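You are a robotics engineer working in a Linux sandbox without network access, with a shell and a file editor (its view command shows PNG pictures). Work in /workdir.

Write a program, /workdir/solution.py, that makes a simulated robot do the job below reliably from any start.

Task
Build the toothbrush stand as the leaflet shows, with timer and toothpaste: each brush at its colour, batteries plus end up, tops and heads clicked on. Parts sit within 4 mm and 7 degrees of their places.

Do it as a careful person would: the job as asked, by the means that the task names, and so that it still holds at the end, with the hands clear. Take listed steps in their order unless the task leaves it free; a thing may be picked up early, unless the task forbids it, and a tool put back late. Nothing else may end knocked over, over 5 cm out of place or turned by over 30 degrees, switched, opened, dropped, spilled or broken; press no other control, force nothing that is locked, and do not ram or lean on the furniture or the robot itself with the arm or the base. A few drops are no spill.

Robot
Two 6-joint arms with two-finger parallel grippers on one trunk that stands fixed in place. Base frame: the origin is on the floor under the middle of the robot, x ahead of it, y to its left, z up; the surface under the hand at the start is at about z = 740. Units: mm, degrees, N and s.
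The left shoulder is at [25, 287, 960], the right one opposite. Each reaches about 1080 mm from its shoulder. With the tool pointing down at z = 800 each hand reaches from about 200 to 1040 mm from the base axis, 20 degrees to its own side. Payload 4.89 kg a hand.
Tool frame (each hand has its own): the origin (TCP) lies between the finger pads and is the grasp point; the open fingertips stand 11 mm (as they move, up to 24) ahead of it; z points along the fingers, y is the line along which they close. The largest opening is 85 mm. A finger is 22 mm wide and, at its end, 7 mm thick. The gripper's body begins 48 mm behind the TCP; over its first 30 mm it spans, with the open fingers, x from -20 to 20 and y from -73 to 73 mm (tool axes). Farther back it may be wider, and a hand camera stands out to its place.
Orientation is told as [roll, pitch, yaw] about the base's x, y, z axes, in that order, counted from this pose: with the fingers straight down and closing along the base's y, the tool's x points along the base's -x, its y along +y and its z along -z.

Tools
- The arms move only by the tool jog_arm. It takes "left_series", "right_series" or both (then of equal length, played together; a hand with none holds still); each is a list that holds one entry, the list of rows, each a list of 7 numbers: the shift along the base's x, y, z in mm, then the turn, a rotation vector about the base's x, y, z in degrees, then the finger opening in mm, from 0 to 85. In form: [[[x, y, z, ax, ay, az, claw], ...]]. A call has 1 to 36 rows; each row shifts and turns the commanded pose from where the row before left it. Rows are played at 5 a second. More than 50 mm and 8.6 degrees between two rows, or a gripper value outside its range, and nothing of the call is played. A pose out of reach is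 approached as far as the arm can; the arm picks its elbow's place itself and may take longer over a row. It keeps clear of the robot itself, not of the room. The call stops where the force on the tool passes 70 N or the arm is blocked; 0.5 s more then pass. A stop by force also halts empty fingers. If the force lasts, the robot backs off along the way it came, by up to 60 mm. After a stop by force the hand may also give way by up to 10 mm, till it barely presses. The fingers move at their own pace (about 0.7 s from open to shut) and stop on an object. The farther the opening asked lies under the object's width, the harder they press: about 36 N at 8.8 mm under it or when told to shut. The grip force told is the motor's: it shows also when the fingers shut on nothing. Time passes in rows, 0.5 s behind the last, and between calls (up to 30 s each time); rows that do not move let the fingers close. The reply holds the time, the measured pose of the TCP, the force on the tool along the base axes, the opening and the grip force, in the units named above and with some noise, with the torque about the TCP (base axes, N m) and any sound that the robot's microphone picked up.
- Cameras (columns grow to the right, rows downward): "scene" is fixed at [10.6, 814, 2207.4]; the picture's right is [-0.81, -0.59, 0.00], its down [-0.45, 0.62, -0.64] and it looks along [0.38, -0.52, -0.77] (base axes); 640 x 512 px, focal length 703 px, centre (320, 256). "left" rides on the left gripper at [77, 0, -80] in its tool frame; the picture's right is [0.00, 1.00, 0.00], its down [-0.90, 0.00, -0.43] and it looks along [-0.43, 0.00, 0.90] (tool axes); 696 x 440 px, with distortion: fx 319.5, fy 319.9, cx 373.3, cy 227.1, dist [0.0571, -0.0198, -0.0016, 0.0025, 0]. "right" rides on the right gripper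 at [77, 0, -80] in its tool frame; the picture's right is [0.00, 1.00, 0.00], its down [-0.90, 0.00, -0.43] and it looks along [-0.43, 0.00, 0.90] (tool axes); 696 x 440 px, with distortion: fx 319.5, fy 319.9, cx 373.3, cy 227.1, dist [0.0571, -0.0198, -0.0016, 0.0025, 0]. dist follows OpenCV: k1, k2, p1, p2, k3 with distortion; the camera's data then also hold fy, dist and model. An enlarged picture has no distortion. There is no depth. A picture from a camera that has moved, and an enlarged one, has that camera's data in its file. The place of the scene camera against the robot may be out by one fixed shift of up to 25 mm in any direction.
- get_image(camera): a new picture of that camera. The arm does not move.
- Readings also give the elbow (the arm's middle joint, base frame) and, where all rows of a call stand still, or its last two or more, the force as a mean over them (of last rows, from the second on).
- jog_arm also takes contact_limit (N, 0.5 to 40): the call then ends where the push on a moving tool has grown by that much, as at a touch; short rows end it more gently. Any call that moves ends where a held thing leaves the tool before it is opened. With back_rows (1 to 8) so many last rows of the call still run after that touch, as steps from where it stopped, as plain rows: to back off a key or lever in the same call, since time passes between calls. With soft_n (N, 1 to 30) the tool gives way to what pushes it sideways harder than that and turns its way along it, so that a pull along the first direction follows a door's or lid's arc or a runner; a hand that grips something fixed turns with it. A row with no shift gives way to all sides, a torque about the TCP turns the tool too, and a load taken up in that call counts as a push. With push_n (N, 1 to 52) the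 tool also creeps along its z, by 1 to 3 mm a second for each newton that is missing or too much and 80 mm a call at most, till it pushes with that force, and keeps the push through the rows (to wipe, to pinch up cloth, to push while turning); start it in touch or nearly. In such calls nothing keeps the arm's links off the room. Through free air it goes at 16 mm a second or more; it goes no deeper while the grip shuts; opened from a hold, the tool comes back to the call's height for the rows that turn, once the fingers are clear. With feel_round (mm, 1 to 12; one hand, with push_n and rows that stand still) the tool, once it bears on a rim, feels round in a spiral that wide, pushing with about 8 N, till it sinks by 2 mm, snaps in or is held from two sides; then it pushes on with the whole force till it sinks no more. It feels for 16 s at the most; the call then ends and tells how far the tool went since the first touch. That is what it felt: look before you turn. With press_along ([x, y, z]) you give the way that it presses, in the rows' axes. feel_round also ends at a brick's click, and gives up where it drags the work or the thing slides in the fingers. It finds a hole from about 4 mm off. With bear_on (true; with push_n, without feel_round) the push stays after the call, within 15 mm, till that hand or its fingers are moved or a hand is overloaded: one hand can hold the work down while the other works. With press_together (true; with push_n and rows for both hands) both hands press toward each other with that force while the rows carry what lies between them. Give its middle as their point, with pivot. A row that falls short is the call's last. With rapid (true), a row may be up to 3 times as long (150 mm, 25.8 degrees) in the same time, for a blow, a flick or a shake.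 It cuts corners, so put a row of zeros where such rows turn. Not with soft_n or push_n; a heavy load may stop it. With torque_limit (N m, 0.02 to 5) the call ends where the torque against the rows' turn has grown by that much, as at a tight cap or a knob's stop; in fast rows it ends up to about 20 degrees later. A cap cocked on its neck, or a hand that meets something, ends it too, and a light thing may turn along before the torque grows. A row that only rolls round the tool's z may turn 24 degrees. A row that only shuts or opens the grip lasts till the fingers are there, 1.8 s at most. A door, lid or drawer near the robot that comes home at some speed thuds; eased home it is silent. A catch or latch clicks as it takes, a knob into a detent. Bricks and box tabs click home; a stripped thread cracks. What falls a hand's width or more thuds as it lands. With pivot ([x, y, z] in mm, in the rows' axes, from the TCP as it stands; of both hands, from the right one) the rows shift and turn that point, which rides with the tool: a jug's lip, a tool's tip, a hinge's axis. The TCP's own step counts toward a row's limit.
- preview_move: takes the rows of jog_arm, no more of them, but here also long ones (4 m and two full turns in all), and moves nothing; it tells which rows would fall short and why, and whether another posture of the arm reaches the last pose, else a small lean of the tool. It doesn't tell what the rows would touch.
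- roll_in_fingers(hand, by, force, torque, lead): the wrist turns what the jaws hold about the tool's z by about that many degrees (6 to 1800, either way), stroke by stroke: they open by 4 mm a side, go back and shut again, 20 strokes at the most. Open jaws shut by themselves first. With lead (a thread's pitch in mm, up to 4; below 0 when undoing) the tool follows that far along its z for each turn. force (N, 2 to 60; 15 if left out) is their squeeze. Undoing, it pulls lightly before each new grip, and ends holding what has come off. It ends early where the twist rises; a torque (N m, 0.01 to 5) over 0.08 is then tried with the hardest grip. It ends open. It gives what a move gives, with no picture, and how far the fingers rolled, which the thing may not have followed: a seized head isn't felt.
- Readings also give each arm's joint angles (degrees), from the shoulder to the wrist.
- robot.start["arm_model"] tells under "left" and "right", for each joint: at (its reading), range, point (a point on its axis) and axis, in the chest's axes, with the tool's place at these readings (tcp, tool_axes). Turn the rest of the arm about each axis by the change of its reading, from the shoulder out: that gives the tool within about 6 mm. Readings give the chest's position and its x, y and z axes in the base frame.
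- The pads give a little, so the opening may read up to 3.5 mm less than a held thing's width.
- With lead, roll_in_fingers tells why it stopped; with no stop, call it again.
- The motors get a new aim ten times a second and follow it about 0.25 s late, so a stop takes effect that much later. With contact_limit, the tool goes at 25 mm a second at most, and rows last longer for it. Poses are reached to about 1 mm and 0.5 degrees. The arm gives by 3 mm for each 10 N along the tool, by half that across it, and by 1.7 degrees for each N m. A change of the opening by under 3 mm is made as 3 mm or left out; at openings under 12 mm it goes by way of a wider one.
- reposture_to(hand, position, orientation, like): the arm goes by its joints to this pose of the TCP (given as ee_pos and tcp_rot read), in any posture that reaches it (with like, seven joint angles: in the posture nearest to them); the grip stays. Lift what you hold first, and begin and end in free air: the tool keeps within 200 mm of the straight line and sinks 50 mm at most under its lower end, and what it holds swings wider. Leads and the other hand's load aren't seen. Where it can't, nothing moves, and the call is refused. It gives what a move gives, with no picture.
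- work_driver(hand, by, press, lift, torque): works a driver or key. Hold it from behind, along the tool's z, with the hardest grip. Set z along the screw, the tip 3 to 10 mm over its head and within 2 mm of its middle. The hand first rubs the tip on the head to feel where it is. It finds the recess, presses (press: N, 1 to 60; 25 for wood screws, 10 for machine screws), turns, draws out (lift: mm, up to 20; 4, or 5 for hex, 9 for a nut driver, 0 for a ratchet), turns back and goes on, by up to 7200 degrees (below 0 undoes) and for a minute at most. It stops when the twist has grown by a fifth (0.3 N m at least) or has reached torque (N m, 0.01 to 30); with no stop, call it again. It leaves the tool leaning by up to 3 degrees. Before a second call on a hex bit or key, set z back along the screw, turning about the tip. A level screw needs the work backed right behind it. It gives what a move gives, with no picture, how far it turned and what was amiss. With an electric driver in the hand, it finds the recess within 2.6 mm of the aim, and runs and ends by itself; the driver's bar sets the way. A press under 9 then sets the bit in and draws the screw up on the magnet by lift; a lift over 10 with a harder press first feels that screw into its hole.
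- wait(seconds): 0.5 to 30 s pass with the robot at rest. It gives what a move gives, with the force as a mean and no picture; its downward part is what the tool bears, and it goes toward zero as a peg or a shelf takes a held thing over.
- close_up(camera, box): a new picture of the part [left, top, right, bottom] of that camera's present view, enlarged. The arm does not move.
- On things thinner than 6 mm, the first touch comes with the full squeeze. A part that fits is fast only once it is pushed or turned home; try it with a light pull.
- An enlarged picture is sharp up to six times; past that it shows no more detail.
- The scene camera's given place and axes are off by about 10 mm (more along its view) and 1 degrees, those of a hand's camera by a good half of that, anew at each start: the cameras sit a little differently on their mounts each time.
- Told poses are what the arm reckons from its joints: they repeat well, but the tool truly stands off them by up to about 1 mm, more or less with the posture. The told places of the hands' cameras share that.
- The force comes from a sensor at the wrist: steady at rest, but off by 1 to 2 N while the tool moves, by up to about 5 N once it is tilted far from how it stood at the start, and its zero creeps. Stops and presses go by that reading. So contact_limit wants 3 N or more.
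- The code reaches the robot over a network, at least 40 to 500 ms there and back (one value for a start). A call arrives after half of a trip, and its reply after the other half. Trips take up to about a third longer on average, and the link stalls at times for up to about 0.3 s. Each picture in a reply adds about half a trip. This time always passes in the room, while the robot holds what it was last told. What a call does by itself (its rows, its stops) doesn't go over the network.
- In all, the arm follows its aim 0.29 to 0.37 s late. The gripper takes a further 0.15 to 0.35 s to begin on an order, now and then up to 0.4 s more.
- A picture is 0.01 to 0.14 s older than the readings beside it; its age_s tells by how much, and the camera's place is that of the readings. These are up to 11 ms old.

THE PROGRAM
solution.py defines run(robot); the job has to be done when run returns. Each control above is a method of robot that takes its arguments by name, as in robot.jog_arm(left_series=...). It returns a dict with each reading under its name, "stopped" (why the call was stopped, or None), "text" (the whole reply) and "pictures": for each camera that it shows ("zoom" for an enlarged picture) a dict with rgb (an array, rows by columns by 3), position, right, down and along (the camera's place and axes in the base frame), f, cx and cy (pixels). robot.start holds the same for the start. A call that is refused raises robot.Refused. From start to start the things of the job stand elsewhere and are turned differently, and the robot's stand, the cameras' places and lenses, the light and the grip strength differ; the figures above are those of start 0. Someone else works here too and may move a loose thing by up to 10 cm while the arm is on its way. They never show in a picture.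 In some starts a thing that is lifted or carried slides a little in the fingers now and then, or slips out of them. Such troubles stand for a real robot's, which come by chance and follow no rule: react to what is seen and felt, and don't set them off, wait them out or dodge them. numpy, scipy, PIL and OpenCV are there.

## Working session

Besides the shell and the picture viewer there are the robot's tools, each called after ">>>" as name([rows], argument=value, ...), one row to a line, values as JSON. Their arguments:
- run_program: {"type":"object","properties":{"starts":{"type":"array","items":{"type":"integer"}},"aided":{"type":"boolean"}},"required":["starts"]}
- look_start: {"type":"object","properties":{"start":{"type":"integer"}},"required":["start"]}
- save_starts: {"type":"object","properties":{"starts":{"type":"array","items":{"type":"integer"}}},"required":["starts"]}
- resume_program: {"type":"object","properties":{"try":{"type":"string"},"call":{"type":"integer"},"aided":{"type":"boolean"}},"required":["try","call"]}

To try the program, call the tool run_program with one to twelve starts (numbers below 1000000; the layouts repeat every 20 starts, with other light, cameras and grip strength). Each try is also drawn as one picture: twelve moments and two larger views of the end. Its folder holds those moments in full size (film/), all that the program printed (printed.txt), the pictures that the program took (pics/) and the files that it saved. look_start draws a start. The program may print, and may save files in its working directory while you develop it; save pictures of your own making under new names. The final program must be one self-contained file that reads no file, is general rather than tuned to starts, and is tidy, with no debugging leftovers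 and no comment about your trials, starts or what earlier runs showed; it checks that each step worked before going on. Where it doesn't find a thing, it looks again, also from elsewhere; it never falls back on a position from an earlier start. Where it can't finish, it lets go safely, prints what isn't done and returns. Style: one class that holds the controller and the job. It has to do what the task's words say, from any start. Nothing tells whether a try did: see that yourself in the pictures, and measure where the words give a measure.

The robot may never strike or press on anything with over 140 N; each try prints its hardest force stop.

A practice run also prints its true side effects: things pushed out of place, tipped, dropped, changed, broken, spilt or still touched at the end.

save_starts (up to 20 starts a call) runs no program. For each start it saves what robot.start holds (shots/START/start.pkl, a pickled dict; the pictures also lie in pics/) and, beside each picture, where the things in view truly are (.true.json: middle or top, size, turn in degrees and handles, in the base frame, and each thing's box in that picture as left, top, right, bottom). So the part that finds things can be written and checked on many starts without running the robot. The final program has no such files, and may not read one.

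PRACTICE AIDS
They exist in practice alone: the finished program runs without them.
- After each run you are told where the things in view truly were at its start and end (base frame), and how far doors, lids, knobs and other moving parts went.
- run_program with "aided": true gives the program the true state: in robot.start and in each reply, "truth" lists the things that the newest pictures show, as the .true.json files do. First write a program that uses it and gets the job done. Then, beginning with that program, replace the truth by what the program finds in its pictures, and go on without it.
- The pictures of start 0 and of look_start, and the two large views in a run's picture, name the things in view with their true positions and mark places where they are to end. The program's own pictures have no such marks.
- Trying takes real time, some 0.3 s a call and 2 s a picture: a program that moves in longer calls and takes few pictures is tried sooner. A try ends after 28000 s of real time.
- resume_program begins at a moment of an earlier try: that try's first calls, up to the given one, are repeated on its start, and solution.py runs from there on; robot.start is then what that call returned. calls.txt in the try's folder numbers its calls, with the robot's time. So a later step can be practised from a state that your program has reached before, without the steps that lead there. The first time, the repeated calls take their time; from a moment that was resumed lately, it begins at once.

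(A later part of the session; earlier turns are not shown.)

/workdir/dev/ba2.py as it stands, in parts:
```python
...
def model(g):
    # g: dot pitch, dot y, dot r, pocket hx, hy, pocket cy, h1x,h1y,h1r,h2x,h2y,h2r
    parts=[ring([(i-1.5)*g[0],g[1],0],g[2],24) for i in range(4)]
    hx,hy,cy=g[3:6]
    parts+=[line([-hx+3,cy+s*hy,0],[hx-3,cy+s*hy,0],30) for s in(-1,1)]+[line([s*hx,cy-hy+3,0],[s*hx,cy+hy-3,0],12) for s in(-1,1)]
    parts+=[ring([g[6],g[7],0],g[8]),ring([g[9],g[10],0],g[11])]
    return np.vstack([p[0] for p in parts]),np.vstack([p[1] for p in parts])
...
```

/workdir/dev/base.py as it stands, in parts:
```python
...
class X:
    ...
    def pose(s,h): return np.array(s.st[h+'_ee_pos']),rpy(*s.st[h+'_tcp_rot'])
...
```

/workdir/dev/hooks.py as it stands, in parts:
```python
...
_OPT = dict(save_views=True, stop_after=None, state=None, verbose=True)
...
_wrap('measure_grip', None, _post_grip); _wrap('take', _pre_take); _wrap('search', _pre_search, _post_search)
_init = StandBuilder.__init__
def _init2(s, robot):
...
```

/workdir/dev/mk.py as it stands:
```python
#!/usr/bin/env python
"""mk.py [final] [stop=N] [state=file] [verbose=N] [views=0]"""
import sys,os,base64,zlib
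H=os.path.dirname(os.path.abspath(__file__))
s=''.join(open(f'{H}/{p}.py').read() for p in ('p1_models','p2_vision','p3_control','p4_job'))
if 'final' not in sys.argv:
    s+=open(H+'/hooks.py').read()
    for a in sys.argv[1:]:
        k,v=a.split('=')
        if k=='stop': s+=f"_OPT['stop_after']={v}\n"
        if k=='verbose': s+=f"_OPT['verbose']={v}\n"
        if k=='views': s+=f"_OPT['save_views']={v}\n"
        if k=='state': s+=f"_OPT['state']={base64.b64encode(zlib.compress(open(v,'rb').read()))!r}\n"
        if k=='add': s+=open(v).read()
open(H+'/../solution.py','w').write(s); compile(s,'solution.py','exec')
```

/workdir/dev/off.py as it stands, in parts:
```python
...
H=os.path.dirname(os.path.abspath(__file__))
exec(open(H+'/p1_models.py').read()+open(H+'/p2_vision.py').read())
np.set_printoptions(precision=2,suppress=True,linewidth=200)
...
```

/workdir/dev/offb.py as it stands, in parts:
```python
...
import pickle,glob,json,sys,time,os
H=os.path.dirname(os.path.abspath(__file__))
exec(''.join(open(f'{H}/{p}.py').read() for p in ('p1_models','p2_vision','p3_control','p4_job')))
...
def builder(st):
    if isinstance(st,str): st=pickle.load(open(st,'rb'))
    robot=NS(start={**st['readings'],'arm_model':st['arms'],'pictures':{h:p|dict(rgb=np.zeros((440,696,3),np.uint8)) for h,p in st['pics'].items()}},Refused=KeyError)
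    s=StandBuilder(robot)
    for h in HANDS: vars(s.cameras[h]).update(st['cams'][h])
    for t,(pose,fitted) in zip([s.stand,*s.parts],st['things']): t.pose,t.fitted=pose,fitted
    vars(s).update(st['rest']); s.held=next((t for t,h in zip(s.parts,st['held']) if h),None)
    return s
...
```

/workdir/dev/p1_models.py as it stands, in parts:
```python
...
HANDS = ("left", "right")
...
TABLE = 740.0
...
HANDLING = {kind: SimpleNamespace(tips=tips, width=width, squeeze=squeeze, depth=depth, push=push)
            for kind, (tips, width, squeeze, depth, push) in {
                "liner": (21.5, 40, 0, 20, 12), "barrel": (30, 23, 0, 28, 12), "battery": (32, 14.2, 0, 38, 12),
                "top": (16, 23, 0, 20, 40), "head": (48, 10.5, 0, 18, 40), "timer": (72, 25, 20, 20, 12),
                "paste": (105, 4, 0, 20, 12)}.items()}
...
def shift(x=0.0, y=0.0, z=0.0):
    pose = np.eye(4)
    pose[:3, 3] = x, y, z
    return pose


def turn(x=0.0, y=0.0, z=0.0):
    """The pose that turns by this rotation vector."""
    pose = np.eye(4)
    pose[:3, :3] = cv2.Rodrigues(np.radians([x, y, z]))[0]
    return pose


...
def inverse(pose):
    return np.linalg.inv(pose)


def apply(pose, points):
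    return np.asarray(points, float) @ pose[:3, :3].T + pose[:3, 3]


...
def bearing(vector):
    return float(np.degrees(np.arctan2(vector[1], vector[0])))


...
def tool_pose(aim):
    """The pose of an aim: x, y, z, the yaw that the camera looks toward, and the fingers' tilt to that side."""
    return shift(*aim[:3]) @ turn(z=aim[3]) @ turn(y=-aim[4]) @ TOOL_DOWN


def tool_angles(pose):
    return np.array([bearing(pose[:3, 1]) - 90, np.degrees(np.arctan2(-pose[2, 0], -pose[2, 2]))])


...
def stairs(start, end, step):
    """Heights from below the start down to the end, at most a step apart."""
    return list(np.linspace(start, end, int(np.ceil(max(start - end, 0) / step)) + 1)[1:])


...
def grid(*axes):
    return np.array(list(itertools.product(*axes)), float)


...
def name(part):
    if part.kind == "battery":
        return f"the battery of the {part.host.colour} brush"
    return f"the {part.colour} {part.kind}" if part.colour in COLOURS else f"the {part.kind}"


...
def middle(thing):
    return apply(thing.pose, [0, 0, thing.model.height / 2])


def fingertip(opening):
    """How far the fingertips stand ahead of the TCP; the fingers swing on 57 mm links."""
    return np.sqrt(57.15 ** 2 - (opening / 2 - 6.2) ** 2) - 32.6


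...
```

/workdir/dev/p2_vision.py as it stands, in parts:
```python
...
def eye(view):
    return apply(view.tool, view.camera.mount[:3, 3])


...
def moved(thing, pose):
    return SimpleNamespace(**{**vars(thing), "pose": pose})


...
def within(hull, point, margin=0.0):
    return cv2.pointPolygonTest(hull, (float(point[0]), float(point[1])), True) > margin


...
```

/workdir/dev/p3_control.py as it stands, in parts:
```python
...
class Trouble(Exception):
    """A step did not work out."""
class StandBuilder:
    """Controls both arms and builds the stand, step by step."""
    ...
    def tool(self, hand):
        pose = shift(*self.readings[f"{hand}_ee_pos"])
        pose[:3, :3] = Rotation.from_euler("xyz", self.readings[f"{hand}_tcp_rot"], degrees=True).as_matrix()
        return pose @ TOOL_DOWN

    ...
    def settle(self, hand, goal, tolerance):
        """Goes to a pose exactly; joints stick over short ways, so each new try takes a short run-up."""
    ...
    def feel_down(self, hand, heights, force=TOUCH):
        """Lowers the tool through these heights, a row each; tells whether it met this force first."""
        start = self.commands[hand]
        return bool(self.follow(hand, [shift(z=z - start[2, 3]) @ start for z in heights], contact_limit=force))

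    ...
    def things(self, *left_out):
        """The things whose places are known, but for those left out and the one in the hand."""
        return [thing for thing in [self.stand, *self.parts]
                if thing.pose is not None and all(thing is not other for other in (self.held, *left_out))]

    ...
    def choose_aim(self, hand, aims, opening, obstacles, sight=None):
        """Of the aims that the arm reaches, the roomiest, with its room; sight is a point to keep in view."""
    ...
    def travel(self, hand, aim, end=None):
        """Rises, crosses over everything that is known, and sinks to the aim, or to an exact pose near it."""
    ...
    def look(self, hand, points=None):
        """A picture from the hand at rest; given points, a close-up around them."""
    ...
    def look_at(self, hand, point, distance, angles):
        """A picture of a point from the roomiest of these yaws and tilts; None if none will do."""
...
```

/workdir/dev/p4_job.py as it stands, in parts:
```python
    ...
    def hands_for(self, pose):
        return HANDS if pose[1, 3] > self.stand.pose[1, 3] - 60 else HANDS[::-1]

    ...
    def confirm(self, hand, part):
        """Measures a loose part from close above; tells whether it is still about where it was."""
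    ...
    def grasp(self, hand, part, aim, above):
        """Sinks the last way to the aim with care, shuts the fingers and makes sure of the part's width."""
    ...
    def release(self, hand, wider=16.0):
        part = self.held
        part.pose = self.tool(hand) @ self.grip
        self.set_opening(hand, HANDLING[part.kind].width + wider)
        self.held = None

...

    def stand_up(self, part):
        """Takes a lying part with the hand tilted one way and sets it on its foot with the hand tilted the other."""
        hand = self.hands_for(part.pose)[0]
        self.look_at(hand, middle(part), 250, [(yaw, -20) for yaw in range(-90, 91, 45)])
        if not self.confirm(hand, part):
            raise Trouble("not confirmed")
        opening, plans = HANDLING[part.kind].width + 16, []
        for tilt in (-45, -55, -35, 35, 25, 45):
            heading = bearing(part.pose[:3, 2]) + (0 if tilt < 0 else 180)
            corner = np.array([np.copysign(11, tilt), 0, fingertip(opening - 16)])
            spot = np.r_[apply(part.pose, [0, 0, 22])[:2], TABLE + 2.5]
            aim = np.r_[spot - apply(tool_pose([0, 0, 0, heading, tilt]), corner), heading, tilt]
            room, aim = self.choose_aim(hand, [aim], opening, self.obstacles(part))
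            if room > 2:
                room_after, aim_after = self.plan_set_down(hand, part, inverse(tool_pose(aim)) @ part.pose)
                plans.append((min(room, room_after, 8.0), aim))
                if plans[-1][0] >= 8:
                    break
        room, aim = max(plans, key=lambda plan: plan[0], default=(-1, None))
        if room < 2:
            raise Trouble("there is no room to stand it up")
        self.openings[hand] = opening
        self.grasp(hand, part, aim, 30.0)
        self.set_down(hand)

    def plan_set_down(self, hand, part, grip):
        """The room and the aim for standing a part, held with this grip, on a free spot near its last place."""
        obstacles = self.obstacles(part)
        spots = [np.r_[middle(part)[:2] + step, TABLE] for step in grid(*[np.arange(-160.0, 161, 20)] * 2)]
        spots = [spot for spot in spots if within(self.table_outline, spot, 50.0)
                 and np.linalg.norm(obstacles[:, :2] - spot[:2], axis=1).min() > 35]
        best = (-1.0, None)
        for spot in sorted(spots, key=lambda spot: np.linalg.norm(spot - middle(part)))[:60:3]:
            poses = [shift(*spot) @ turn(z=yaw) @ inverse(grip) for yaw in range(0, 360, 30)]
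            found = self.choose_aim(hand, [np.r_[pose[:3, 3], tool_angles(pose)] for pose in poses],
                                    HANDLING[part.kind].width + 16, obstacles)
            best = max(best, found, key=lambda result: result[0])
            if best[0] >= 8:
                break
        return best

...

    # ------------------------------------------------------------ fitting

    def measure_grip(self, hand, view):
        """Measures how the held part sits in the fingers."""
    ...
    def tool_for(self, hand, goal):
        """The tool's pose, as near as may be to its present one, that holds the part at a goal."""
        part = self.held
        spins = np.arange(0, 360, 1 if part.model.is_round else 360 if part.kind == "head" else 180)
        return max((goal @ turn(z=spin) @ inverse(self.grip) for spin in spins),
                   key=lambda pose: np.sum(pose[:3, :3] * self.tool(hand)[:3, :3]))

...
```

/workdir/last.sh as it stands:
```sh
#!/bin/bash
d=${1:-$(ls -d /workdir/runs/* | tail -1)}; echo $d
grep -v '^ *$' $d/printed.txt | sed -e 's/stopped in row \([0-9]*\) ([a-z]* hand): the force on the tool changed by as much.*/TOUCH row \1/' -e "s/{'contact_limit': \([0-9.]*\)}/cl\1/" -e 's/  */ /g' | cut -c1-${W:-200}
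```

```bash
cd /workdir/dev; python - <<'E'
s=open('p4_job.py').read()
a=s.index("    def stand_up(self, part):"); b=s.index("    # ------------------------------------------------------------ fitting")
new='''    def stand_up(self, part):
        """Takes a lying part with the hand tilted one way and sets it on its foot with the hand tilted the other.

        Where there is no room for that, it first lays the part down in the open.
        """
        hand = self.hands_for(part.pose)[0]
        self.look_at(hand, middle(part), 250, [(yaw, -20) for yaw in range(-90, 91, 45)])
        if not self.confirm(hand, part):
            raise Trouble("it is not where it was seen")
        for tilts, upright in (((-45, 45, 35), True), ((0, -15, 15, -30, 30), False)):
            for tilt in tilts:
                room, aim = self.plan_pinch(hand, part, tilt)
                if room > (6 if upright else 1) and \\
                        self.plan_set_down(hand, part, inverse(tool_pose(aim)) @ part.pose, upright) is not None:
                    self.openings[hand] = HANDLING[part.kind].width + 16
                    self.grasp(hand, part, aim, 30.0)
                    self.set_down(hand, upright)
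                    return
        raise Trouble("there is no room to stand it up")

    def plan_pinch(self, hand, part, tilt):
        """The room and the aim for pinching a lying part, with the fingers tilted toward its foot."""
        width = HANDLING[part.kind].width
        heading = bearing(part.pose[:3, 2]) + (0 if tilt < 0 else 180)
        corner = np.array([11 * np.sign(tilt), 0, fingertip(width)])
        spot = np.r_[apply(part.pose, [0, 0, 22])[:2], TABLE + 2.5]
        place = spot - apply(tool_pose([0, 0, 0, heading, tilt]), corner)
        aims = [np.r_[place, heading + side, tilt] for side in ((0, 180) if tilt == 0 else (0,))]
        return self.choose_aim(hand, aims, width + 16, self.obstacles(part))

    def plan_set_down(self, hand, part, grip, upright):
        """The aim that stands or lays a part, held with this grip, on a free spot near its last place, or None."""
        obstacles, last = self.obstacles(part), middle(part)
        spots = [np.r_[last[:2] + step, TABLE] for step in grid(*[np.arange(-300.0, 301, 25)] * 2)]
        spots = np.array([spot for spot in spots if within(self.table_outline, spot, 70.0)])
        space = np.array([np.linalg.norm(obstacles[:, :2] - spot[:2], axis=1).min() for spot in spots])
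        merit = np.minimum(space, 70 if upright else 130) - 0.15 * np.linalg.norm(spots - last, axis=1)
        rest = np.eye(4) if upright else shift(0, 0, part.pose[2, 3] - TABLE) @ shift(*-part.pose[:3, 3]) @ part.pose
        for spot in spots[np.argsort(-merit)[:45:3]]:
            rests = [moved(part, shift(*spot) @ turn(z=yaw) @ rest) for yaw in range(0, 360, 30)]
            poses = [trial.pose @ inverse(grip) for trial in rests if upright or self.plan_pinch(hand, trial, -45, part)[0] > 10]
            room, aim = self.choose_aim(hand, [np.r_[pose[:3, 3], tool_angles(pose)] for pose in poses],
                                        HANDLING[part.kind].width + 16, obstacles)
            if room > 8:
                return aim
        return None

    def set_down(self, hand, upright=True):
        """Stands or lays the held part on a free spot of the table and lets go."""
        part = self.held
        aim = self.plan_set_down(hand, part, self.grip, upright)
        if aim is None:
            raise Trouble("there is no room to set it down")
        self.travel(hand, aim + [0, 0, 50 if upright else 10, 0, 0])
        if upright:
            self.measure_grip(hand, self.look(hand, apply(self.tool(hand) @ self.grip, part.model.cloud)))
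            self.settle(hand, self.tool_for(hand, shift(*(self.tool(hand) @ self.grip)[:2, 3], TABLE + 10)), 3.0)
        start = self.commands[hand][2, 3]
        self.feel_down(hand, stairs(start, start - 16, 1.5))
        self.release(hand)
        if upright:
            part.pose = shift(*part.pose[:2, 3], TABLE) @ turn(z=bearing(part.pose[:3, 0]))

'''
new=new.replace("def plan_pinch(self, hand, part, tilt):","def plan_pinch(self, hand, part, tilt, *left_out):").replace("return self.choose_aim(hand, aims, width + 16, self.obstacles(part))","return self.choose_aim(hand, aims, width + 16, self.obstacles(part, *left_out))")
s=s[:a]+new+s[b:]
open('p4_job.py','w').write(s)
E
cat > /tmp/t.py <<'E'
exec(open('/workdir/dev/offb.py').read().replace("os.path.dirname(os.path.abspath(__file__))","'/workdir/dev'"))
b=builder('/workdir/runs/015_start2/state_287.pkl')
part=b.parts[11]
hand='right'
t=time.time()
room,aim=b.plan_pinch(hand,part,0); print(room,aim)
print(b.plan_set_down(hand,part,inverse(tool_pose(aim))@part.pose,False),time.time()-t)
E
python /tmp/t.py; python mk.py state=../runs/015_start2/state_271.pkl stop=13
```

```text
15.0 [ 680.79 -292.53  766.8    70.      0.  ]
[ 695.3  -239.19  766.8   -80.     -0.  ] 0.2020859718322754
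```

>>> resume_program(try="015_start2", call=271, aided=true)

```text
start 2: the program ran to its end; ended at 908 s after 144 calls; force stops 0; side effects: none; picture: runs/017_start2/film.png
truly, at the start (base frame, mm): stone stand middle [525.0, -99.0, 753.0], turned -91.0 degrees; white liner middle [425.0, -180.0, 756.0], turned 86.0 degrees; red brush barrel middle [654.0, 100.0, 769.0], turned 166.0 degrees; brush battery middle [601.0, 312.0, 765.0], turned 17.0 degrees; yellow brush barrel middle [659.0, 34.0, 769.0], turned 154.0 degrees; brush battery middle [603.0, -38.0, 765.0], turned 60.0 degrees; green brush barrel middle [494.0, 161.0, 769.0], turned -135.0 degrees; brush battery middle [838.0, 135.0, 765.0], turned 51.0 degrees; blue brush barrel middle [736.0, 55.0, 769.0], turned -165.0 degrees; brush battery middle [614.0, 273.0, 765.0], turned 110.0 degrees; sand timer middle [435.0, -30.0, 782.0], turned 161.0 degrees; mint toothpaste middle [498.0, -332.0, 800.0], turned 2.0 degrees; red motor top middle [600.0, -316.0, 781.0], turned -91.0 degrees; red brush head middle [727.0, -531.0, 789.0], turned -82.0 degrees; yellow motor top middle [590.0, -622.0, 751.0], turned -122.0 degrees; yellow brush head middle [721.0, -488.0, 789.0], turned -82.0 degrees
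truly, at the end (base frame, mm): stone stand middle [525.0, -99.0, 753.0], turned -91.0 degrees; white liner middle [525.0, -99.0, 762.0], turned 89.0 degrees; red brush barrel middle [525.0, -17.0, 779.0], turned -164.0 degrees; brush battery middle [524.0, -71.0, 795.0], turned 67.0 degrees; yellow brush barrel middle [525.0, -71.0, 779.0], turned -163.0 degrees; brush battery middle [524.0, -127.0, 795.0], turned 61.0 degrees; green brush barrel middle [524.0, -127.0, 779.0], turned -88.0 degrees; blue brush barrel middle [523.0, -182.0, 779.0], turned -125.0 degrees; brush battery middle [524.0, -182.0, 795.0], turned 102.0 degrees; sand timer middle [435.0, -30.0, 782.0], turned 161.0 degrees; mint toothpaste middle [498.0, -332.0, 800.0], turned 2.0 degrees; red motor top middle [525.0, -17.0, 842.0], turned -60.0 degrees; red brush head middle [727.0, -531.0, 789.0], turned -82.0 degrees; yellow motor top middle [519.0, -564.0, 751.0], turned -117.0 degrees; yellow brush head middle [721.0, -488.0, 789.0], turned -82.0 degrees; green motor top middle [524.0, -127.0, 842.0], turned 150.0 degrees
```

```bash
cd /workdir; ./last.sh
```

```text
/workdir/runs/017_start2
== take top green call 271 t 613.8 wall 0
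the green top: the right arm did not arrive: out of reach
 #273 t621.1 r n1 d[0. 0. 0.] -> [731.0, -636.7, 890.9] [-15.2, 14.5, -45.9] F[0.8, 0.1, 0.5] o39.6/0.0 
 found top gre 674,-311L
== take top green call 283 t 639.3 wall 17
 f046_confirm_top_green share 0.85 moved [ 0.5 0.05 0. 0. -0. 0.14] at [ 688.56 -271.84 751.5 ] 
 #292 t660.5 r n6 d[ 0. 0. -29.91] cl8.0 -> [681.5, -292.2, 767.0] [0.2, 0.1, 69.9] F[-0.4, 0.2, 0.1] o39.2/0.0 
 #293 t662.5 r n1 d[0. 0. 0.] -> [681.4, -292.2, 767.0] [0.2, 0.1, 69.9] F[-0.4, 0.3, 0.2] o22.8/47.4 
 #295 t673.4 r n11 d[ 0. 0. -16.] cl4.0 -> [695.8, -240.0, 767.3] [-0.3, 0.0, -79.8] F[0.1, 0.6, 0.2] o22.8/48.2 TOUCH row 10
 #296 t675.1 r n1 d[0. 0. 0.] -> [695.8, -240.0, 767.3] [-0.3, 0.0, -79.8] F[-0.2, 0.6, 0.0] o39.2/0.1 
 f047_confirm_top_green share 0.84 moved [ 0.5 -0.19 0. -0. -0. -0.16] at [ 701.05 -261.43 751.84] 
 #303 t694.1 r n6 d[ 0. 0. -30.04] cl8.0 -> [695.3, -230.8, 767.4] [0.0, 44.9, 100.2] F[-0.3, 0.3, 0.8] o39.2/0.1 
 #304 t696.0 r n1 d[0. 0. 0.] -> [695.3, -230.8, 767.5] [0.1, 44.8, 100.2] F[-0.2, 0.5, 0.9] o22.8/47.7 
 f048_measure_grip_top_green share 0.67 moved [-0.38 0.82 -0.09 0.09 -0.04 0.04] at [ 694.65 -219.93 790.49] 
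 grip [12.24 -0.73 31.84] axis [-41.42 0.15 -39.59] x [-39.59 0.43 41.42]
 #310 t715.2 r n11 d[ 0. 0. -16.] cl4.0 -> [696.1, -204.6, 771.0] [0.1, -46.1, -90.4] F[0.4, 0.8, 1.1] o22.8/47.9 TOUCH row 10
 #311 t716.8 r n1 d[0. 0. 0.] -> [696.0, -204.6, 771.0] [0.1, -46.1, -90.4] F[0.4, 1.0, 0.6] o39.6/0.1 
 f049_confirm_top_green share 0.79 moved [-0.11 0.05 -0. 0. 0. 0. ] at [ 696.21 -220.8 740. ] 
 #316 t731.5 r n15 d[ 0. 0. -74.97] cl8.0 -> [695.9, -220.9, 780.1] [0.1, -0.2, 0.0] F[-0.2, 0.1, 0.6] o39.6/0.1 
 #317 t733.6 r n1 d[0. 0. 0.] -> [696.0, -220.9, 780.2] [0.1, -0.2, 0.0] F[-0.4, -0.1, 0.6] o22.4/47.3 
 f050_measure_grip_top_green share 0.98 moved [-0.38 -0.72 0.05 -0.45 0.47 -0. ] at [ 524.06 -127.46 858.05] 
 grip [ 0.7 -0.23 40.15] axis [ -0.2 0.1 -57.3] x [ -0.1 -57.3 -0.1]
 f051_measure_host_barrel_green share 0.94 moved [-0.93 -1.06 -0. 0. -0. 0. ] at [ 523.56 -127.6 750.06] vs truth [-0.44 -0.6 0.06] yaw -90.7/-91.0 tilt 0.0/0
 #323 t750.2 r n27 d[ 0. 0. -26.97] cl5.0 -> [524.2, -127.3, 841.8] [0.0, -0.3, 44.1] F[0.2, 0.3, 1.4] o22.4/48.2 TOUCH row 27
first touch 1.5934390035771457
 #324 t753.9 r n14 d[ 0. 0. -26.59] cl40.0 -> [525.6, -126.2, 836.2] [-0.2, -0.9, 44.1] F[0.2, 1.3, 3.5] o22.4/47.9 heard: snap TOUCH row 14
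RESULT top green left to go -4.006560996422763 ['heard: snap']
 #325 t755.6 r n1 d[0. 0. 0.] -> [523.6, -127.0, 835.0] [0.2, -0.1, 44.1] F[0.2, 0.9, 0.0] o33.2/0.2 
 f052_fit_top_green share 0.91 moved [-1.7 -1.07 -0. -0. 0. -0. ] at [ 524.11 -127.58 800.06] 
== take top blue call 328 t 758.9 wall 122
 f053_confirm_top_blue share 0.00 moved [0. 0. 0. 0. 0. 0.] at [ 549.12 -482.05 751.5 ] 
the blue top: it is not where it was seen
 #334 t770.1 r n1 d[0. 0. 0.] -> [600.8, -438.2, 897.3] [0.1, 20.5, 0.1] F[0.4, 0.6, 1.2] o38.8/0.0 
 found top blu 442,-328L
== take top blue call 344 t 786.5 wall 141
 f054_confirm_top_blue share 0.82 moved [ 1.12 0.75 0. -0. -0. 0.94] at [ 471.35 -358.44 751.5 ] 
the blue top: there is no room to stand it up
 #350 t798.0 r n1 d[0. 0. 0.] -> [462.9, -327.7, 898.1] [0.0, 20.0, 0.0] F[0.2, 0.2, 0.7] o38.8/0.1 
 found top blu 442,-328L
== take top blue call 360 t 814.3 wall 161
 f055_confirm_top_blue share 0.83 moved [ 0.85 0.54 0. -0. -0. 0.85] at [ 471.37 -358.21 751.5 ] 
the blue top: there is no room to stand it up
 #366 t825.0 r n1 d[0. 0. 0.] -> [463.6, -328.4, 897.6] [-0.1, 20.0, 0.0] F[0.8, 0.9, 0.6] o38.8/0.0 
 found top blu 442,-328L
== take top blue call 376 t 841.2 wall 179
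 f056_confirm_top_blue share 0.84 moved [ 1.18 1.04 0. -0. -0. 0.92] at [ 471.52 -358.45 751.5 ] 
the blue top: there is no room to stand it up
 #382 t851.8 r n1 d[0. 0. 0.] -> [463.0, -328.3, 898.1] [-0.2, 19.9, -0.2] F[0.4, 0.4, 0.7] o38.8/0.1 
 found top blu 443,-328L
== take top blue call 392 t 867.9 wall 197
 f057_confirm_top_blue share 0.85 moved [ 0.72 1.03 0. -0. -0. 0.85] at [ 471.3 -358.31 751.5 ] 
the blue top: there is no room to stand it up
 #398 t878.9 r n1 d[0. 0. 0.] -> [463.4, -328.0, 898.2] [-0.1, 20.1, 0.0] F[0.8, 0.9, 0.9] o39.2/0.1 
 found top blu 443,-328L
== take top blue call 408 t 895.0 wall 215
 f058_confirm_top_blue share 0.83 moved [ 1.16 0.58 0. -0. -0. 0.92] at [ 471.44 -357.99 751.5 ] 
the blue top: there is no room to stand it up
 #414 t905.8 r n1 d[0. 0. 0.] -> [464.3, -327.8, 898.2] [0.1, 20.1, -0.1] F[0.7, 0.6, 0.7] o39.6/0.0 
wall 223 
```

```bash
cd /workdir; sed -n '230,280p' runs/015_start2/calls.txt | cut -c1-150; echo; sed -n '265,280p' runs/017_start2/calls.txt | cut -c1-150; ./last.sh runs/015_start2 | sed -n '/take top yellow/,/take top green/p'
```

```text
230 511.3 s jog_arm
231 518.0 s jog_arm
232 521.5 s jog_arm
233 523.2 s jog_arm
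234 525.0 s jog_arm
235 526.5 s wait
236 526.9 s close_up
237 533.0 s jog_arm
238 534.5 s wait
239 535.0 s close_up
240 536.6 s wait
241 537.1 s close_up
242 544.7 s jog_arm
243 547.0 s jog_arm
244 548.7 s jog_arm
245 557.1 s jog_arm
246 558.5 s wait
247 559.0 s close_up
248 561.5 s jog_arm
249 564.4 s jog_arm
250 566.3 s jog_arm
251 570.6 s jog_arm
252 572.1 s wait
253 572.6 s close_up
254 574.9 s jog_arm
255 579.0 s jog_arm
256 580.6 s jog_arm
257 587.3 s jog_arm
258 588.8 s wait
259 589.2 s close_up
260 591.4 s jog_arm
261 593.3 s jog_arm
262 595.1 s jog_arm
263 597.1 s jog_arm
264 599.0 s jog_arm
265 600.9 s jog_arm
266 607.6 s jog_arm
267 611.0 s jog_arm
268 612.7 s jog_arm
269 614.6 s jog_arm
270 616.0 s wait
271 616.4 s close_up
272 621.6 s jog_arm
273 623.0 s wait
274 623.4 s close_up
275 625.0 s wait
276 625.5 s close_up
277 629.4 s jog_arm
278 631.1 s jog_arm
279 634.0 s jog_arm
280 635.4 s wait

265 597.7 s jog_arm
266 604.3 s jog_arm
267 608.2 s jog_arm
268 610.1 s jog_arm
269 611.9 s jog_arm
270 613.4 s wait
271 613.8 s close_up
272 619.0 s jog_arm
273 621.1 s jog_arm
274 622.8 s jog_arm
275 626.7 s jog_arm
276 628.2 s wait
277 628.6 s close_up
278 631.7 s jog_arm
279 633.2 s wait
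280 633.7 s close_up
== take top yellow call 236 t 526.5 wall 291
 f040_confirm_top_yellow share 0.85 moved [ 0.18 0.11 0. 0. -0. 0.52] at [ 611.39 -586.95 751.5 ] vs truth [-0.59 -0.15 -0.22] yaw 58.0/-122.0 tilt 91.0/91
 #243 t547.0 r n6 d[ 0. 0. -30.19] cl8.0 -> [594.5, -613.8, 767.7] [-0.1, 45.1, -122.0] F[0.4, -0.4, -1.0] o39.2/0.1 
 #244 t548.7 r n1 d[0. 0. 0.] -> [594.5, -613.8, 767.9] [-0.1, 45.1, -122.0] F[0.5, -0.5, -0.7] o22.8/48.0 
 f041_measure_grip_top_yellow share 0.83 moved [-1.14 -0.47 -0.68 -0.02 0.26 -0.02] at [ 587.39 -622.84 789.57] vs truth [-1.13 -0.81 -0.93] yaw -0.2/180.0 tilt 0.7/1
 grip [12.54 -0.33 33.11] axis [-41.15 -0.04 -39.88] x [-39.88 0.07 41.15]
 #249 t564.4 r n11 d[ 0. 0. -16.] cl4.0 -> [571.4, -621.9, 772.0] [-0.1, -45.5, -0.2] F[-1.0, -1.2, -0.7] o22.8/47.5 TOUCH row 10
 #250 t566.3 r n1 d[0. 0. 0.] -> [571.4, -621.9, 772.0] [-0.1, -45.5, -0.2] F[-0.9, -1.0, -0.9] o39.2/0.0 
 f042_confirm_top_yellow share 0.89 moved [-0.22 -0.11 -0. 0. -0. 0. ] at [ 587.8 -622.45 740. ] vs truth [-0.2 -0.45 0.5 ] yaw -0.2/180.0 tilt 0.0/0
 #255 t579.0 r n15 d[ 0. 0. -74.79] cl8.0 -> [587.8, -622.8, 780.1] [0.2, -0.4, 0.0] F[0.0, 0.1, 0.2] o39.2/0.0 
 #256 t580.6 r n1 d[0. 0. 0.] -> [587.8, -622.7, 780.2] [0.2, -0.5, 0.0] F[0.1, 0.3, 0.4] o22.8/47.9 
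 f043_measure_grip_top_yellow share 0.96 moved [ 0.23 -0.59 0.07 -0.55 0.17 -0. ] at [524.93 -72.34 858.07] vs truth [-0.2 -0.02 0.57] yaw 74.4/-106.0 tilt 0.5/0
 grip [ 0.85 -0.27 40.12] axis [ -0.5 0.2 -57.3] x [-57.3 -0.2 0.5]
 f044_measure_host_barrel_yellow share 0.96 moved [-0.48 -0.85 0. 0. 0. -0. ] at [524.35 -72.53 750.19] vs truth [ 0.35 -0.53 0.19] yaw -90.7/-162.0 tilt 0.0/0
 #266 t607.6 r n27 d[ 0. 0. -26.87] cl5.0 -> [524.5, -72.4, 841.6] [0.0, -0.6, 74.5] F[0.4, 0.0, 0.9] o22.8/47.4 TOUCH row 27
first touch 1.2826481125620148
 #267 t611.0 r n14 d[ 0. 0. -26.28] cl40.0 -> [525.4, -71.5, 838.1] [0.1, -0.7, 74.5] F[0.6, 1.2, -1.1] o22.8/47.7 heard: snap TOUCH row 12
RESULT top yellow left to go -2.217351887437985 ['heard: snap']
 #268 t612.7 r n1 d[0. 0. 0.] -> [524.7, -72.1, 839.0] [0.1, -0.7, 74.5] F[0.6, 0.5, -0.1] o33.2/0.0 
 f045_fit_top_yellow share 0.96 moved [-1.09 -0.49 -0. -0. 0. -0. ] at [524.4 -72.39 800.19] vs truth [-0.6 -0.39 -0.31] yaw -90.7/-105.0 tilt 0.0/0
== take top green call 271 t 616.0 wall 378
```

View /workdir/runs/017_start2/film.png

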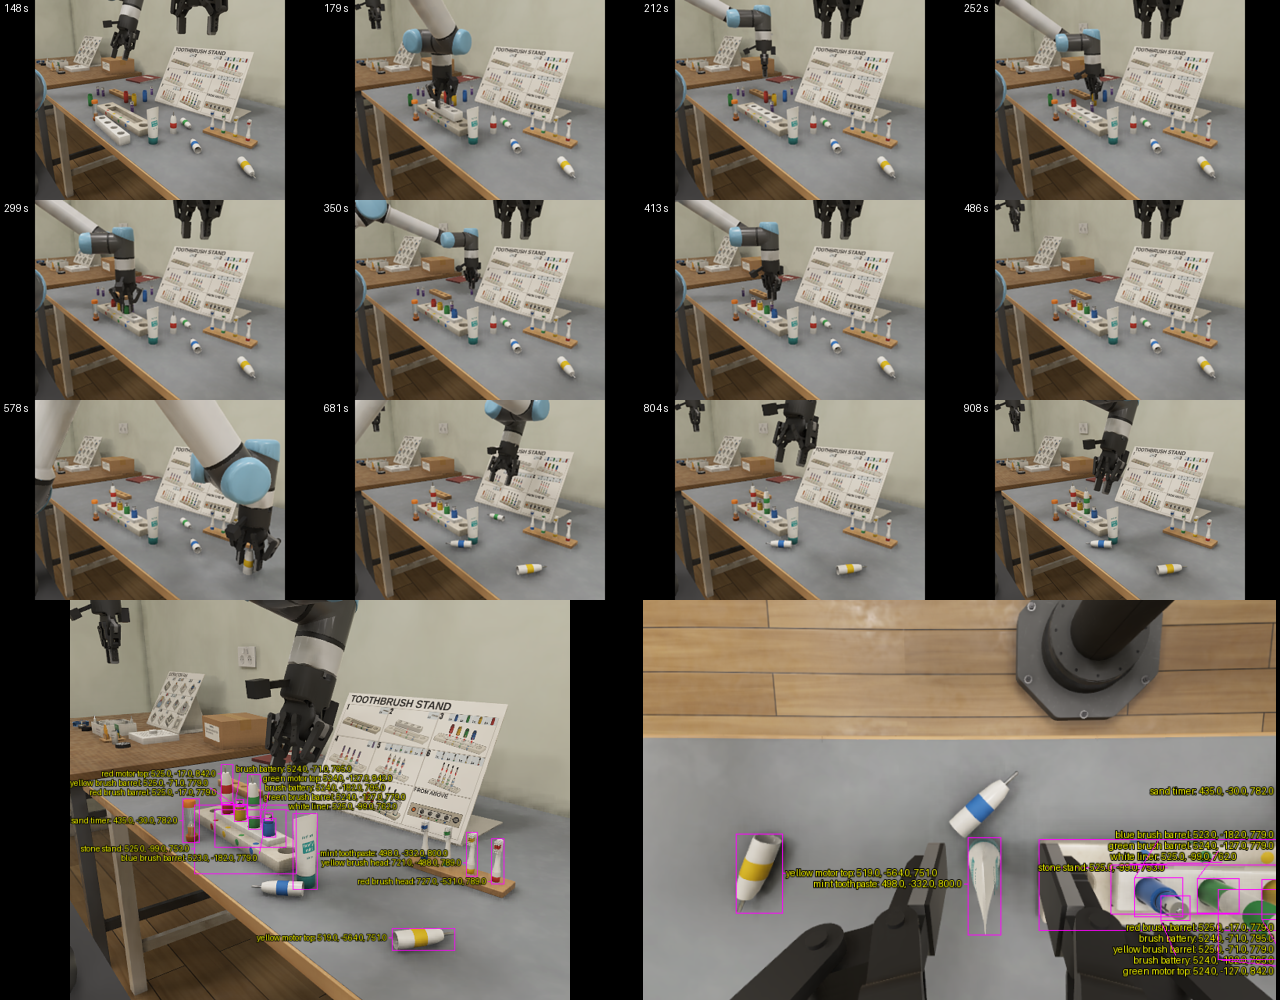

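```bash
cd /workdir/dev; cat > /tmp/t.py <<'E'
exec(open('/workdir/dev/offb.py').read().replace("os.path.dirname(os.path.abspath(__file__))","'/workdir/dev'"))
b=builder('/workdir/runs/017_start2/state_376.pkl')
part=b.parts[12]; print(name(part),part.pose)
hand='right'; opening=39
print([(name(t),middle(t)) for t in b.things() if np.linalg.norm(middle(t)-middle(part))<200], b.fixtures[np.linalg.norm(b.fixtures-middle(part),axis=1)<150])
for hand in HANDS:
  for tilt in (-45,-30,-15,0,15,30,35,45):
    room,aim=b.plan_pinch(hand,part,tilt)
    print(hand,tilt,room,aim,aim is not None and [b.plan_set_down(hand,part,inverse(tool_pose(aim))@part.pose,u) for u in (True,False)])
E
python /tmp/t.py
```

```text
the blue top [[   0.01   -0.74   -0.68  470.35]
 [  -0.01   -0.68    0.74 -358.79]
 [  -1.      0.     -0.02  751.5 ]
 [   0.      0.      0.      1.  ]]
[('the blue barrel', array([ 523.93, -181.9 ,  779.3 ])), ('the battery of the blue brush', array([ 524.15, -181.67,  795.45])), ('the blue top', array([ 442.32, -328.2 ,  750.78])), ('the paste', array([ 498.24, -332.46,  800.  ]))] []
left -45 -1.0 None False
left -30 -1.0 None False
left -15 -1.0 None False
left 0 -1.0 None False
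left 15 -1.0 None False
left 30 0.0 [ 453.71 -340.63  769.05  -47.5    30.  ] [array([ 601.3 , -362.63,  764.31,   60.  ,  -61.  ]), array([ 443.83, -470.79,  769.05,  -17.5 ,   30.  ])]
left 35 0.0 [ 452.16 -338.94  768.72  -47.5    35.  ] [array([ 601.16, -362.88,  766.62,   60.  ,  -56.  ]), array([ 441.64, -470.1 ,  768.72,  -17.5 ,   35.  ])]
left 45 -1.0 None False
right -45 0.10956529656402836 [ 449.13 -335.63  767.46  132.5   -45.  ] [array([ 453.02, -419.94,  771.12,  -30.  ,   46.  ]), array([ 497.98, -471.4 ,  767.46,   12.5 ,  -45.  ])]
right -30 0.0 [ 453.71 -340.63  769.05  132.5   -30.  ] [None, array([ 491.35, -472.87,  769.05,   12.5 ,  -30.  ])]
right -15 -1.0 None False
right 0 -1.0 None False
right 15 -1.0 None False
right 30 0.0 [ 453.71 -340.63  769.05  -47.5    30.  ] [array([ 482.88, -437.18,  764.31,  -30.  ,  -61.  ]), array([ 449.16, -494.83,  769.05,   42.5 ,   30.  ])]
right 35 0.0 [ 452.16 -338.94  768.72  -47.5    35.  ] [array([ 485.  , -428.2 ,  766.62,    0.  ,  -56.  ]), array([ 447.46, -496.39,  768.72,   42.5 ,   35.  ])]
right 45 0.10956529656390046 [ 449.13 -335.63  767.46  -47.5    45.  ] [array([ 483.83, -428.2 ,  771.12,    0.  ,  -46.  ]), array([ 444.16, -499.41,  767.46,   42.5 ,   45.  ])]
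```

```bash
cd /workdir/dev; python - <<'E'
s=open('hooks.py').read()
s=s.replace("_init = StandBuilder.__init__","""_place = StandBuilder.place
def _place2(s, part):
    if _OPT.get('only') and [p is part for p in s.parts].index(True) not in _OPT['only']: return True
    return _place(s, part)
StandBuilder.place = _place2
_init = StandBuilder.__init__""")
open('hooks.py','w').write(s)
s=open('mk.py').read()
s=s.replace("        if k=='add'","        if k=='only': s+=f\"_OPT['only']=[{v}]\\n\"\n        if k=='add'")
open('mk.py','w').write(s)
s=open('p1_models.py').read()
s=s.replace('"timer": (72, 25, 20, 20, 12)','"timer": (60, 25, 20, 20, 12)')
open('p1_models.py','w').write(s)
E
python mk.py only=0,1,5,9,13,17,18
```

```text
(no output)
```

>>> run_program(starts=[2,6], aided=true)

```text
start 2: the program ran to its end; ended at 488 s after 214 calls; force stops 0; side effects: none; picture: runs/018_start2/film.png
truly, at the start (base frame, mm): stone stand middle [525.0, -99.0, 753.0], turned -91.0 degrees; white liner middle [425.0, -180.0, 756.0], turned 86.0 degrees; red brush barrel middle [654.0, 100.0, 769.0], turned 166.0 degrees; brush battery middle [601.0, 312.0, 765.0], turned 17.0 degrees; yellow brush barrel middle [659.0, 34.0, 769.0], turned 154.0 degrees; brush battery middle [603.0, -38.0, 765.0], turned 60.0 degrees; green brush barrel middle [494.0, 161.0, 769.0], turned -135.0 degrees; brush battery middle [838.0, 135.0, 765.0], turned 51.0 degrees; blue brush barrel middle [736.0, 55.0, 769.0], turned -165.0 degrees; brush battery middle [614.0, 273.0, 765.0], turned 110.0 degrees; sand timer middle [435.0, -30.0, 782.0], turned 161.0 degrees; mint toothpaste middle [498.0, -332.0, 800.0], turned 2.0 degrees; red motor top middle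 [600.0, -316.0, 781.0], turned -91.0 degrees; red brush head middle [727.0, -531.0, 789.0], turned -82.0 degrees; yellow motor top middle [590.0, -622.0, 751.0], turned -122.0 degrees; yellow brush head middle [721.0, -488.0, 789.0], turned -82.0 degrees
truly, at the end (base frame, mm): stone stand middle [525.0, -99.0, 753.0], turned -91.0 degrees; white liner middle [524.0, -99.0, 762.0], turned 89.0 degrees; red brush barrel middle [526.0, -16.0, 779.0], turned -166.0 degrees; brush battery middle [601.0, 312.0, 765.0], turned 17.0 degrees; yellow brush barrel middle [659.0, 34.0, 769.0], turned 154.0 degrees; brush battery middle [603.0, -38.0, 765.0], turned 60.0 degrees; green brush barrel middle [494.0, 161.0, 769.0], turned -135.0 degrees; brush battery middle [525.0, -16.0, 795.0], turned 38.0 degrees; blue brush barrel middle [736.0, 55.0, 769.0], turned -165.0 degrees; brush battery middle [614.0, 273.0, 765.0], turned 110.0 degrees; sand timer middle [435.0, -30.0, 782.0], turned 161.0 degrees; mint toothpaste middle [498.0, -332.0, 800.0], turned 2.0 degrees; red motor top middle [526.0, -16.0, 842.0], turned -62.0 degrees; red brush head middle [523.0, -16.0, 902.0], turned -90.0 degrees; yellow motor top middle [590.0, -622.0, 751.0], turned -122.0 degrees; yellow brush head middle [721.0, -488.0, 789.0], turned -82.0 degrees

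start 6: the program ran to its end; ended at 62 s after 36 calls; force stops 0; side effects: none; picture: runs/018_start6/film.png
truly, at the start (base frame, mm): stone stand middle [631.0, 38.0, 753.0], turned -69.0 degrees; white liner middle [468.0, -50.0, 756.0], turned -89.0 degrees; red brush barrel middle [736.0, 447.0, 769.0], turned -30.0 degrees; brush battery middle [443.0, 508.0, 765.0], turned 86.0 degrees; yellow brush barrel middle [767.0, 165.0, 769.0], turned 121.0 degrees; brush battery middle [523.0, 376.0, 765.0], turned -75.0 degrees; green brush barrel middle [581.0, 404.0, 769.0], turned -48.0 degrees; brush battery middle [492.0, 132.0, 765.0], turned 38.0 degrees; blue brush barrel middle [428.0, 369.0, 769.0], turned 73.0 degrees; brush battery middle [768.0, 52.0, 765.0], turned -11.0 degrees; sand timer middle [497.0, 210.0, 782.0], turned 144.0 degrees; mint toothpaste middle [461.0, -306.0, 800.0], turned 123.0 degrees; red motor top middle [609.0, -313.0, 781.0], turned -94.0 degrees; red brush head middle [694.0, -392.0, 789.0], turned -124.0 degrees; yellow motor top middle [617.0, -502.0, 751.0], turned -100.0 degrees; yellow brush head middle [718.0, -356.0, 789.0], turned -124.0 degrees
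truly, at the end (base frame, mm): stone stand middle [631.0, 38.0, 753.0], turned -69.0 degrees; white liner middle [468.0, -50.0, 756.0], turned -89.0 degrees; red brush barrel middle [736.0, 447.0, 769.0], turned -30.0 degrees; brush battery middle [443.0, 508.0, 765.0], turned 86.0 degrees; yellow brush barrel middle [767.0, 165.0, 769.0], turned 121.0 degrees; brush battery middle [523.0, 376.0, 765.0], turned -75.0 degrees; green brush barrel middle [581.0, 404.0, 769.0], turned -48.0 degrees; brush battery middle [492.0, 132.0, 765.0], turned 38.0 degrees; blue brush barrel middle [428.0, 369.0, 769.0], turned 73.0 degrees; brush battery middle [768.0, 52.0, 765.0], turned -11.0 degrees; sand timer middle [497.0, 210.0, 782.0], turned 144.0 degrees; mint toothpaste middle [461.0, -306.0, 800.0], turned 123.0 degrees; red motor top middle [609.0, -313.0, 781.0], turned -94.0 degrees; red brush head middle [694.0, -392.0, 789.0], turned -124.0 degrees; yellow motor top middle [617.0, -502.0, 751.0], turned -100.0 degrees; yellow brush head middle [718.0, -356.0, 789.0], turned -124.0 degrees
```

```bash
cd /workdir; ./last.sh runs/018_start2 | sed -n '/take top red/,$p'; ./last.sh runs/018_start6
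```

```text
== take top red call 122 t 288.1 wall 202
 f012_confirm_top_red share 0.84 moved [-0.34 0.18 -0. 0. -0. 0. ] at [ 600.25 -316.24 740. ] vs truth [ 0.25 -0.24 0.5 ] yaw 0.0/-91.0 tilt 0.0/0
 #128 t308.8 r n15 d[ 0. 0. -75.06] cl8.0 -> [600.8, -316.0, 780.5] [-0.1, -0.1, -15.2] F[0.2, -0.9, 0.4] o39.2/0.0 
 #129 t310.7 r n1 d[0. 0. 0.] -> [600.7, -315.9, 780.4] [-0.1, -0.1, -15.2] F[0.5, -0.7, 1.0] o22.4/47.6 
 f013_measure_grip_top_red share 1.00 moved [-0.57 0.01 0.05 -0.11 0.53 0. ] at [524.26 -16.15 858.54] vs truth [-0.21 -0.33 0.04] yaw 29.2/-62.0 tilt 0.8/0
 grip [ 0.97 -0.23 40.35] axis [ -0.1 -0.1 -57.3] x [-55.3 15.02 0.07]
 f014_measure_host_barrel_red share 0.96 moved [-0.66 -0.49 -0. 0. -0. -0. ] at [524.16 -16.93 750.74] vs truth [-0.84 0.07 0.74] yaw -90.7/-165.0 tilt 0.0/0
 #134 t325.8 r n27 d[ 0. 0. -27.06] cl5.0 -> [525.0, -16.5, 841.9] [-0.1, -0.3, 14.0] F[0.0, -0.5, 1.3] o22.4/47.7 TOUCH row 27
first touch 0.8009262909246218
 #135 t329.2 r n13 d[ 0. 0. -25.8] cl40.0 -> [526.4, -16.1, 838.4] [-0.1, -0.4, 14.0] F[0.4, -0.5, -0.9] o22.8/47.6 heard: snap TOUCH row 12
RESULT top red left to go -2.6990737090753782 ['heard: snap']
 #136 t330.8 r n1 d[0. 0. 0.] -> [525.0, -16.4, 839.2] [-0.1, -0.4, 14.0] F[0.6, -0.2, 0.3] o33.2/0.0 
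 f015_fit_top_red share 0.85 moved [-1.01 -0.14 -0. 0. -0. -0. ] at [524.79 -16.7 800.74] vs truth [-0.21 -0.7 0.24] yaw -90.7/-63.0 tilt 0.0/0
== take head red call 139 t 334.1 wall 244
 f016_confirm_head_red share 0.69 moved [-0.27 -0.39 -0. 0. -0. 0.4 ] at [ 729.94 -530.98 752. ] vs truth [ 2.94 0.02 -0. ] yaw -79.6/-82.0 tilt 0.0/0
 #145 t349.8 r n7 d[ 0. 0. -34.26] cl8.0 -> [729.4, -531.0, 824.1] [-0.5, 0.1, 10.5] F[-0.2, -0.1, 0.3] o26.0/0.1 
 #146 t351.7 r n1 d[0. 0. 0.] -> [729.4, -531.1, 824.2] [-0.5, 0.1, 10.5] F[-0.2, 0.2, 0.4] o10.4/48.0 
 f017_measure_grip_head_red share 0.97 moved [-0.65 -0.72 -0.02 -0.03 -0.01 -0.08] at [524.04 -16.95 937.88] vs truth [ 1.96 -0.31 -0.12] yaw -90.5/-90.0 tilt 0.6/0
 grip [-0.03 -0.07 72.22] axis [ 0.1 -0.5 -57.3] x [ 0.17 -57.3 0.5 ]
 f018_measure_host_top_red share 0.86 moved [ 0.04 0.44 -0. -0. 0. -0. ] at [524.83 -16.25 800.74] vs truth [-0.17 -0.25 0.24] yaw -90.7/-63.0 tilt 0.0/0
 #151 t366.7 r n25 d[ 0. 0. -24.98] cl5.0 -> [525.5, -15.3, 948.9] [-0.3, 0.3, -0.3] F[-0.5, -0.1, -0.1] o10.4/47.2 TOUCH row 16
first touch 10.941410233133297
 #152 t371.1 r n18 d[ 0. 0. -35.94] cl40.0 -> [526.2, -15.0, 937.1] [-0.3, 0.0, -0.3] F[0.0, 0.1, 3.1] o10.4/48.2 heard: snap TOUCH row 17
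RESULT head red left to go -0.8585897668666576 ['heard: snap']
 #153 t372.7 r n1 d[0. 0. 0.] -> [525.4, -15.5, 936.1] [-0.4, 0.0, -0.3] F[0.1, -0.2, 1.1] o20.8/0.1 
 f019_fit_head_red share 0.73 moved [-1.02 -0.92 -0. 0. 0. 2.17] at [525.22 -16.37 865.74] vs truth [ 2.22 -0.37 0.74] yaw -88.5/-90.0 tilt 0.0/0
== take timer orange call 156 t 375.8 wall 280
the timer: there is no room to take it
 #157 t378.6 r n1 d[0. 0. 0.] -> [525.0, -15.0, 987.1] [-0.4, 0.0, -0.3] F[-0.3, 0.0, -0.4] o40.8/0.1 
 found time ora 438,-29
== take timer orange call 168 t 404.1 wall 297
the timer: there is no room to take it
 #169 t407.5 l n1 d[0. 0. 0.] -> [522.9, -31.4, 1007.0] [0.0, 40.1, 0.0] F[-0.3, -0.8, 2.7] o41.6/0.0 
 found time ora 438,-30
== take timer orange call 179 t 423.6 wall 310
the timer: there is no room to take it
 #180 t427.1 l n1 d[0. 0. 0.] -> [522.8, -29.2, 1007.1] [-0.3, 39.9, -0.1] F[-0.6, -0.7, 2.7] o41.2/0.1 
 found time ora 438,-29
== take timer orange call 190 t 443.3 wall 323
the timer: there is no room to take it
 #191 t446.8 l n1 d[0. 0. 0.] -> [522.3, -30.5, 1006.7] [0.1, 40.0, 0.1] F[-0.5, -0.9, 2.5] o41.6/0.2 
 found time ora 438,-30
== take timer orange call 201 t 463.0 wall 336
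the timer: there is no room to take it
 #202 t466.5 l n1 d[0. 0. 0.] -> [523.3, -29.4, 1007.0] [0.2, 40.0, 0.2] F[0.0, -1.0, 2.1] o41.6/0.0 
 found time ora 437,-30
== take timer orange call 212 t 482.6 wall 349
the timer: there is no room to take it
 #213 t486.2 l n1 d[0. 0. 0.] -> [523.2, -30.0, 1006.7] [0.2, 39.9, 0.2] F[-0.6, -0.6, 3.0] o40.8/0.1 
wall 352 
runs/018_start6
 #36 t61.7 r n15 d[ 57.14 -24.48 -46.58] -> [676.7, 21.6, 953.9] [0.1, 28.5, 33.9] F[0.2, 1.5, 0.4] o85.3/0.1 right hand out of reach, approached as far as the arm can: row 11 (row 11: joint 3 at its 
Traceback (most recent call last):
 File "solution.py", line 1364, in run
 try: _run(_Robot(robot))
 ~~~~^^^^^^^^^^^^^^^
 File "solution.py", line 1278, in run
 StandBuilder(robot).build()
 ~~~~~~~~~~~~~~~~~~~~~~~~~^^
 File "solution.py", line 1271, in build
 self.survey()
 ~~~~~~~~~~~^^
 File "solution.py", line 988, in survey
 self.calibrate_camera("right", [view for view in views if view.camera is self.cameras["right"]])
 ~~~~~~~~~~~~~~~~~~~~~^^^^^^^^^^^^^^^^^^^^^^^^^^^^^^^^^^^^^^^^^^^^^^^^^^^^^^^^^^^^^^^^^^^^^^^^^^^
 File "solution.py", line 963, in calibrate_camera
 views = [self.look_at(hand, apply(self.stand.pose, [along, 0, 26]), distance, [(yaw + turned, tilt)])
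 ~~~~~~~~~~~~^^^^^^^^^^^^^^^^^^^^^^^^^^^^^^^^^^^^^^^^^^^^^^^^^^^^^^^^^^^^^^^^^^^^^^^^^^^^^^^^
 File "solution.py", line 942, in look_at
 self.travel(hand, aim)
 ~~~~~~~~~~~^^^^^^^^^^^
 File "solution.py", line 914, in travel
 self.run_through(hand, poses + straight(poses[-1], tool_pose(aim) if end is None else end))
 ~~~~~~~~~~~~~~~~^^^^^^^^^^^^^^^^^^^^^^^^^^^^^^^^^^^^^^^^^^^^^^^^^^^^^^^^^^^^^^^^^^^^^^^^^^^
 File "solution.py", line 808, in run_through
 raise Trouble(f"the {hand} arm did not arrive: {stopped or 'out of reach'}")
<run_path>.Trouble: the right arm did not arrive: out of reach
wall 38 
```

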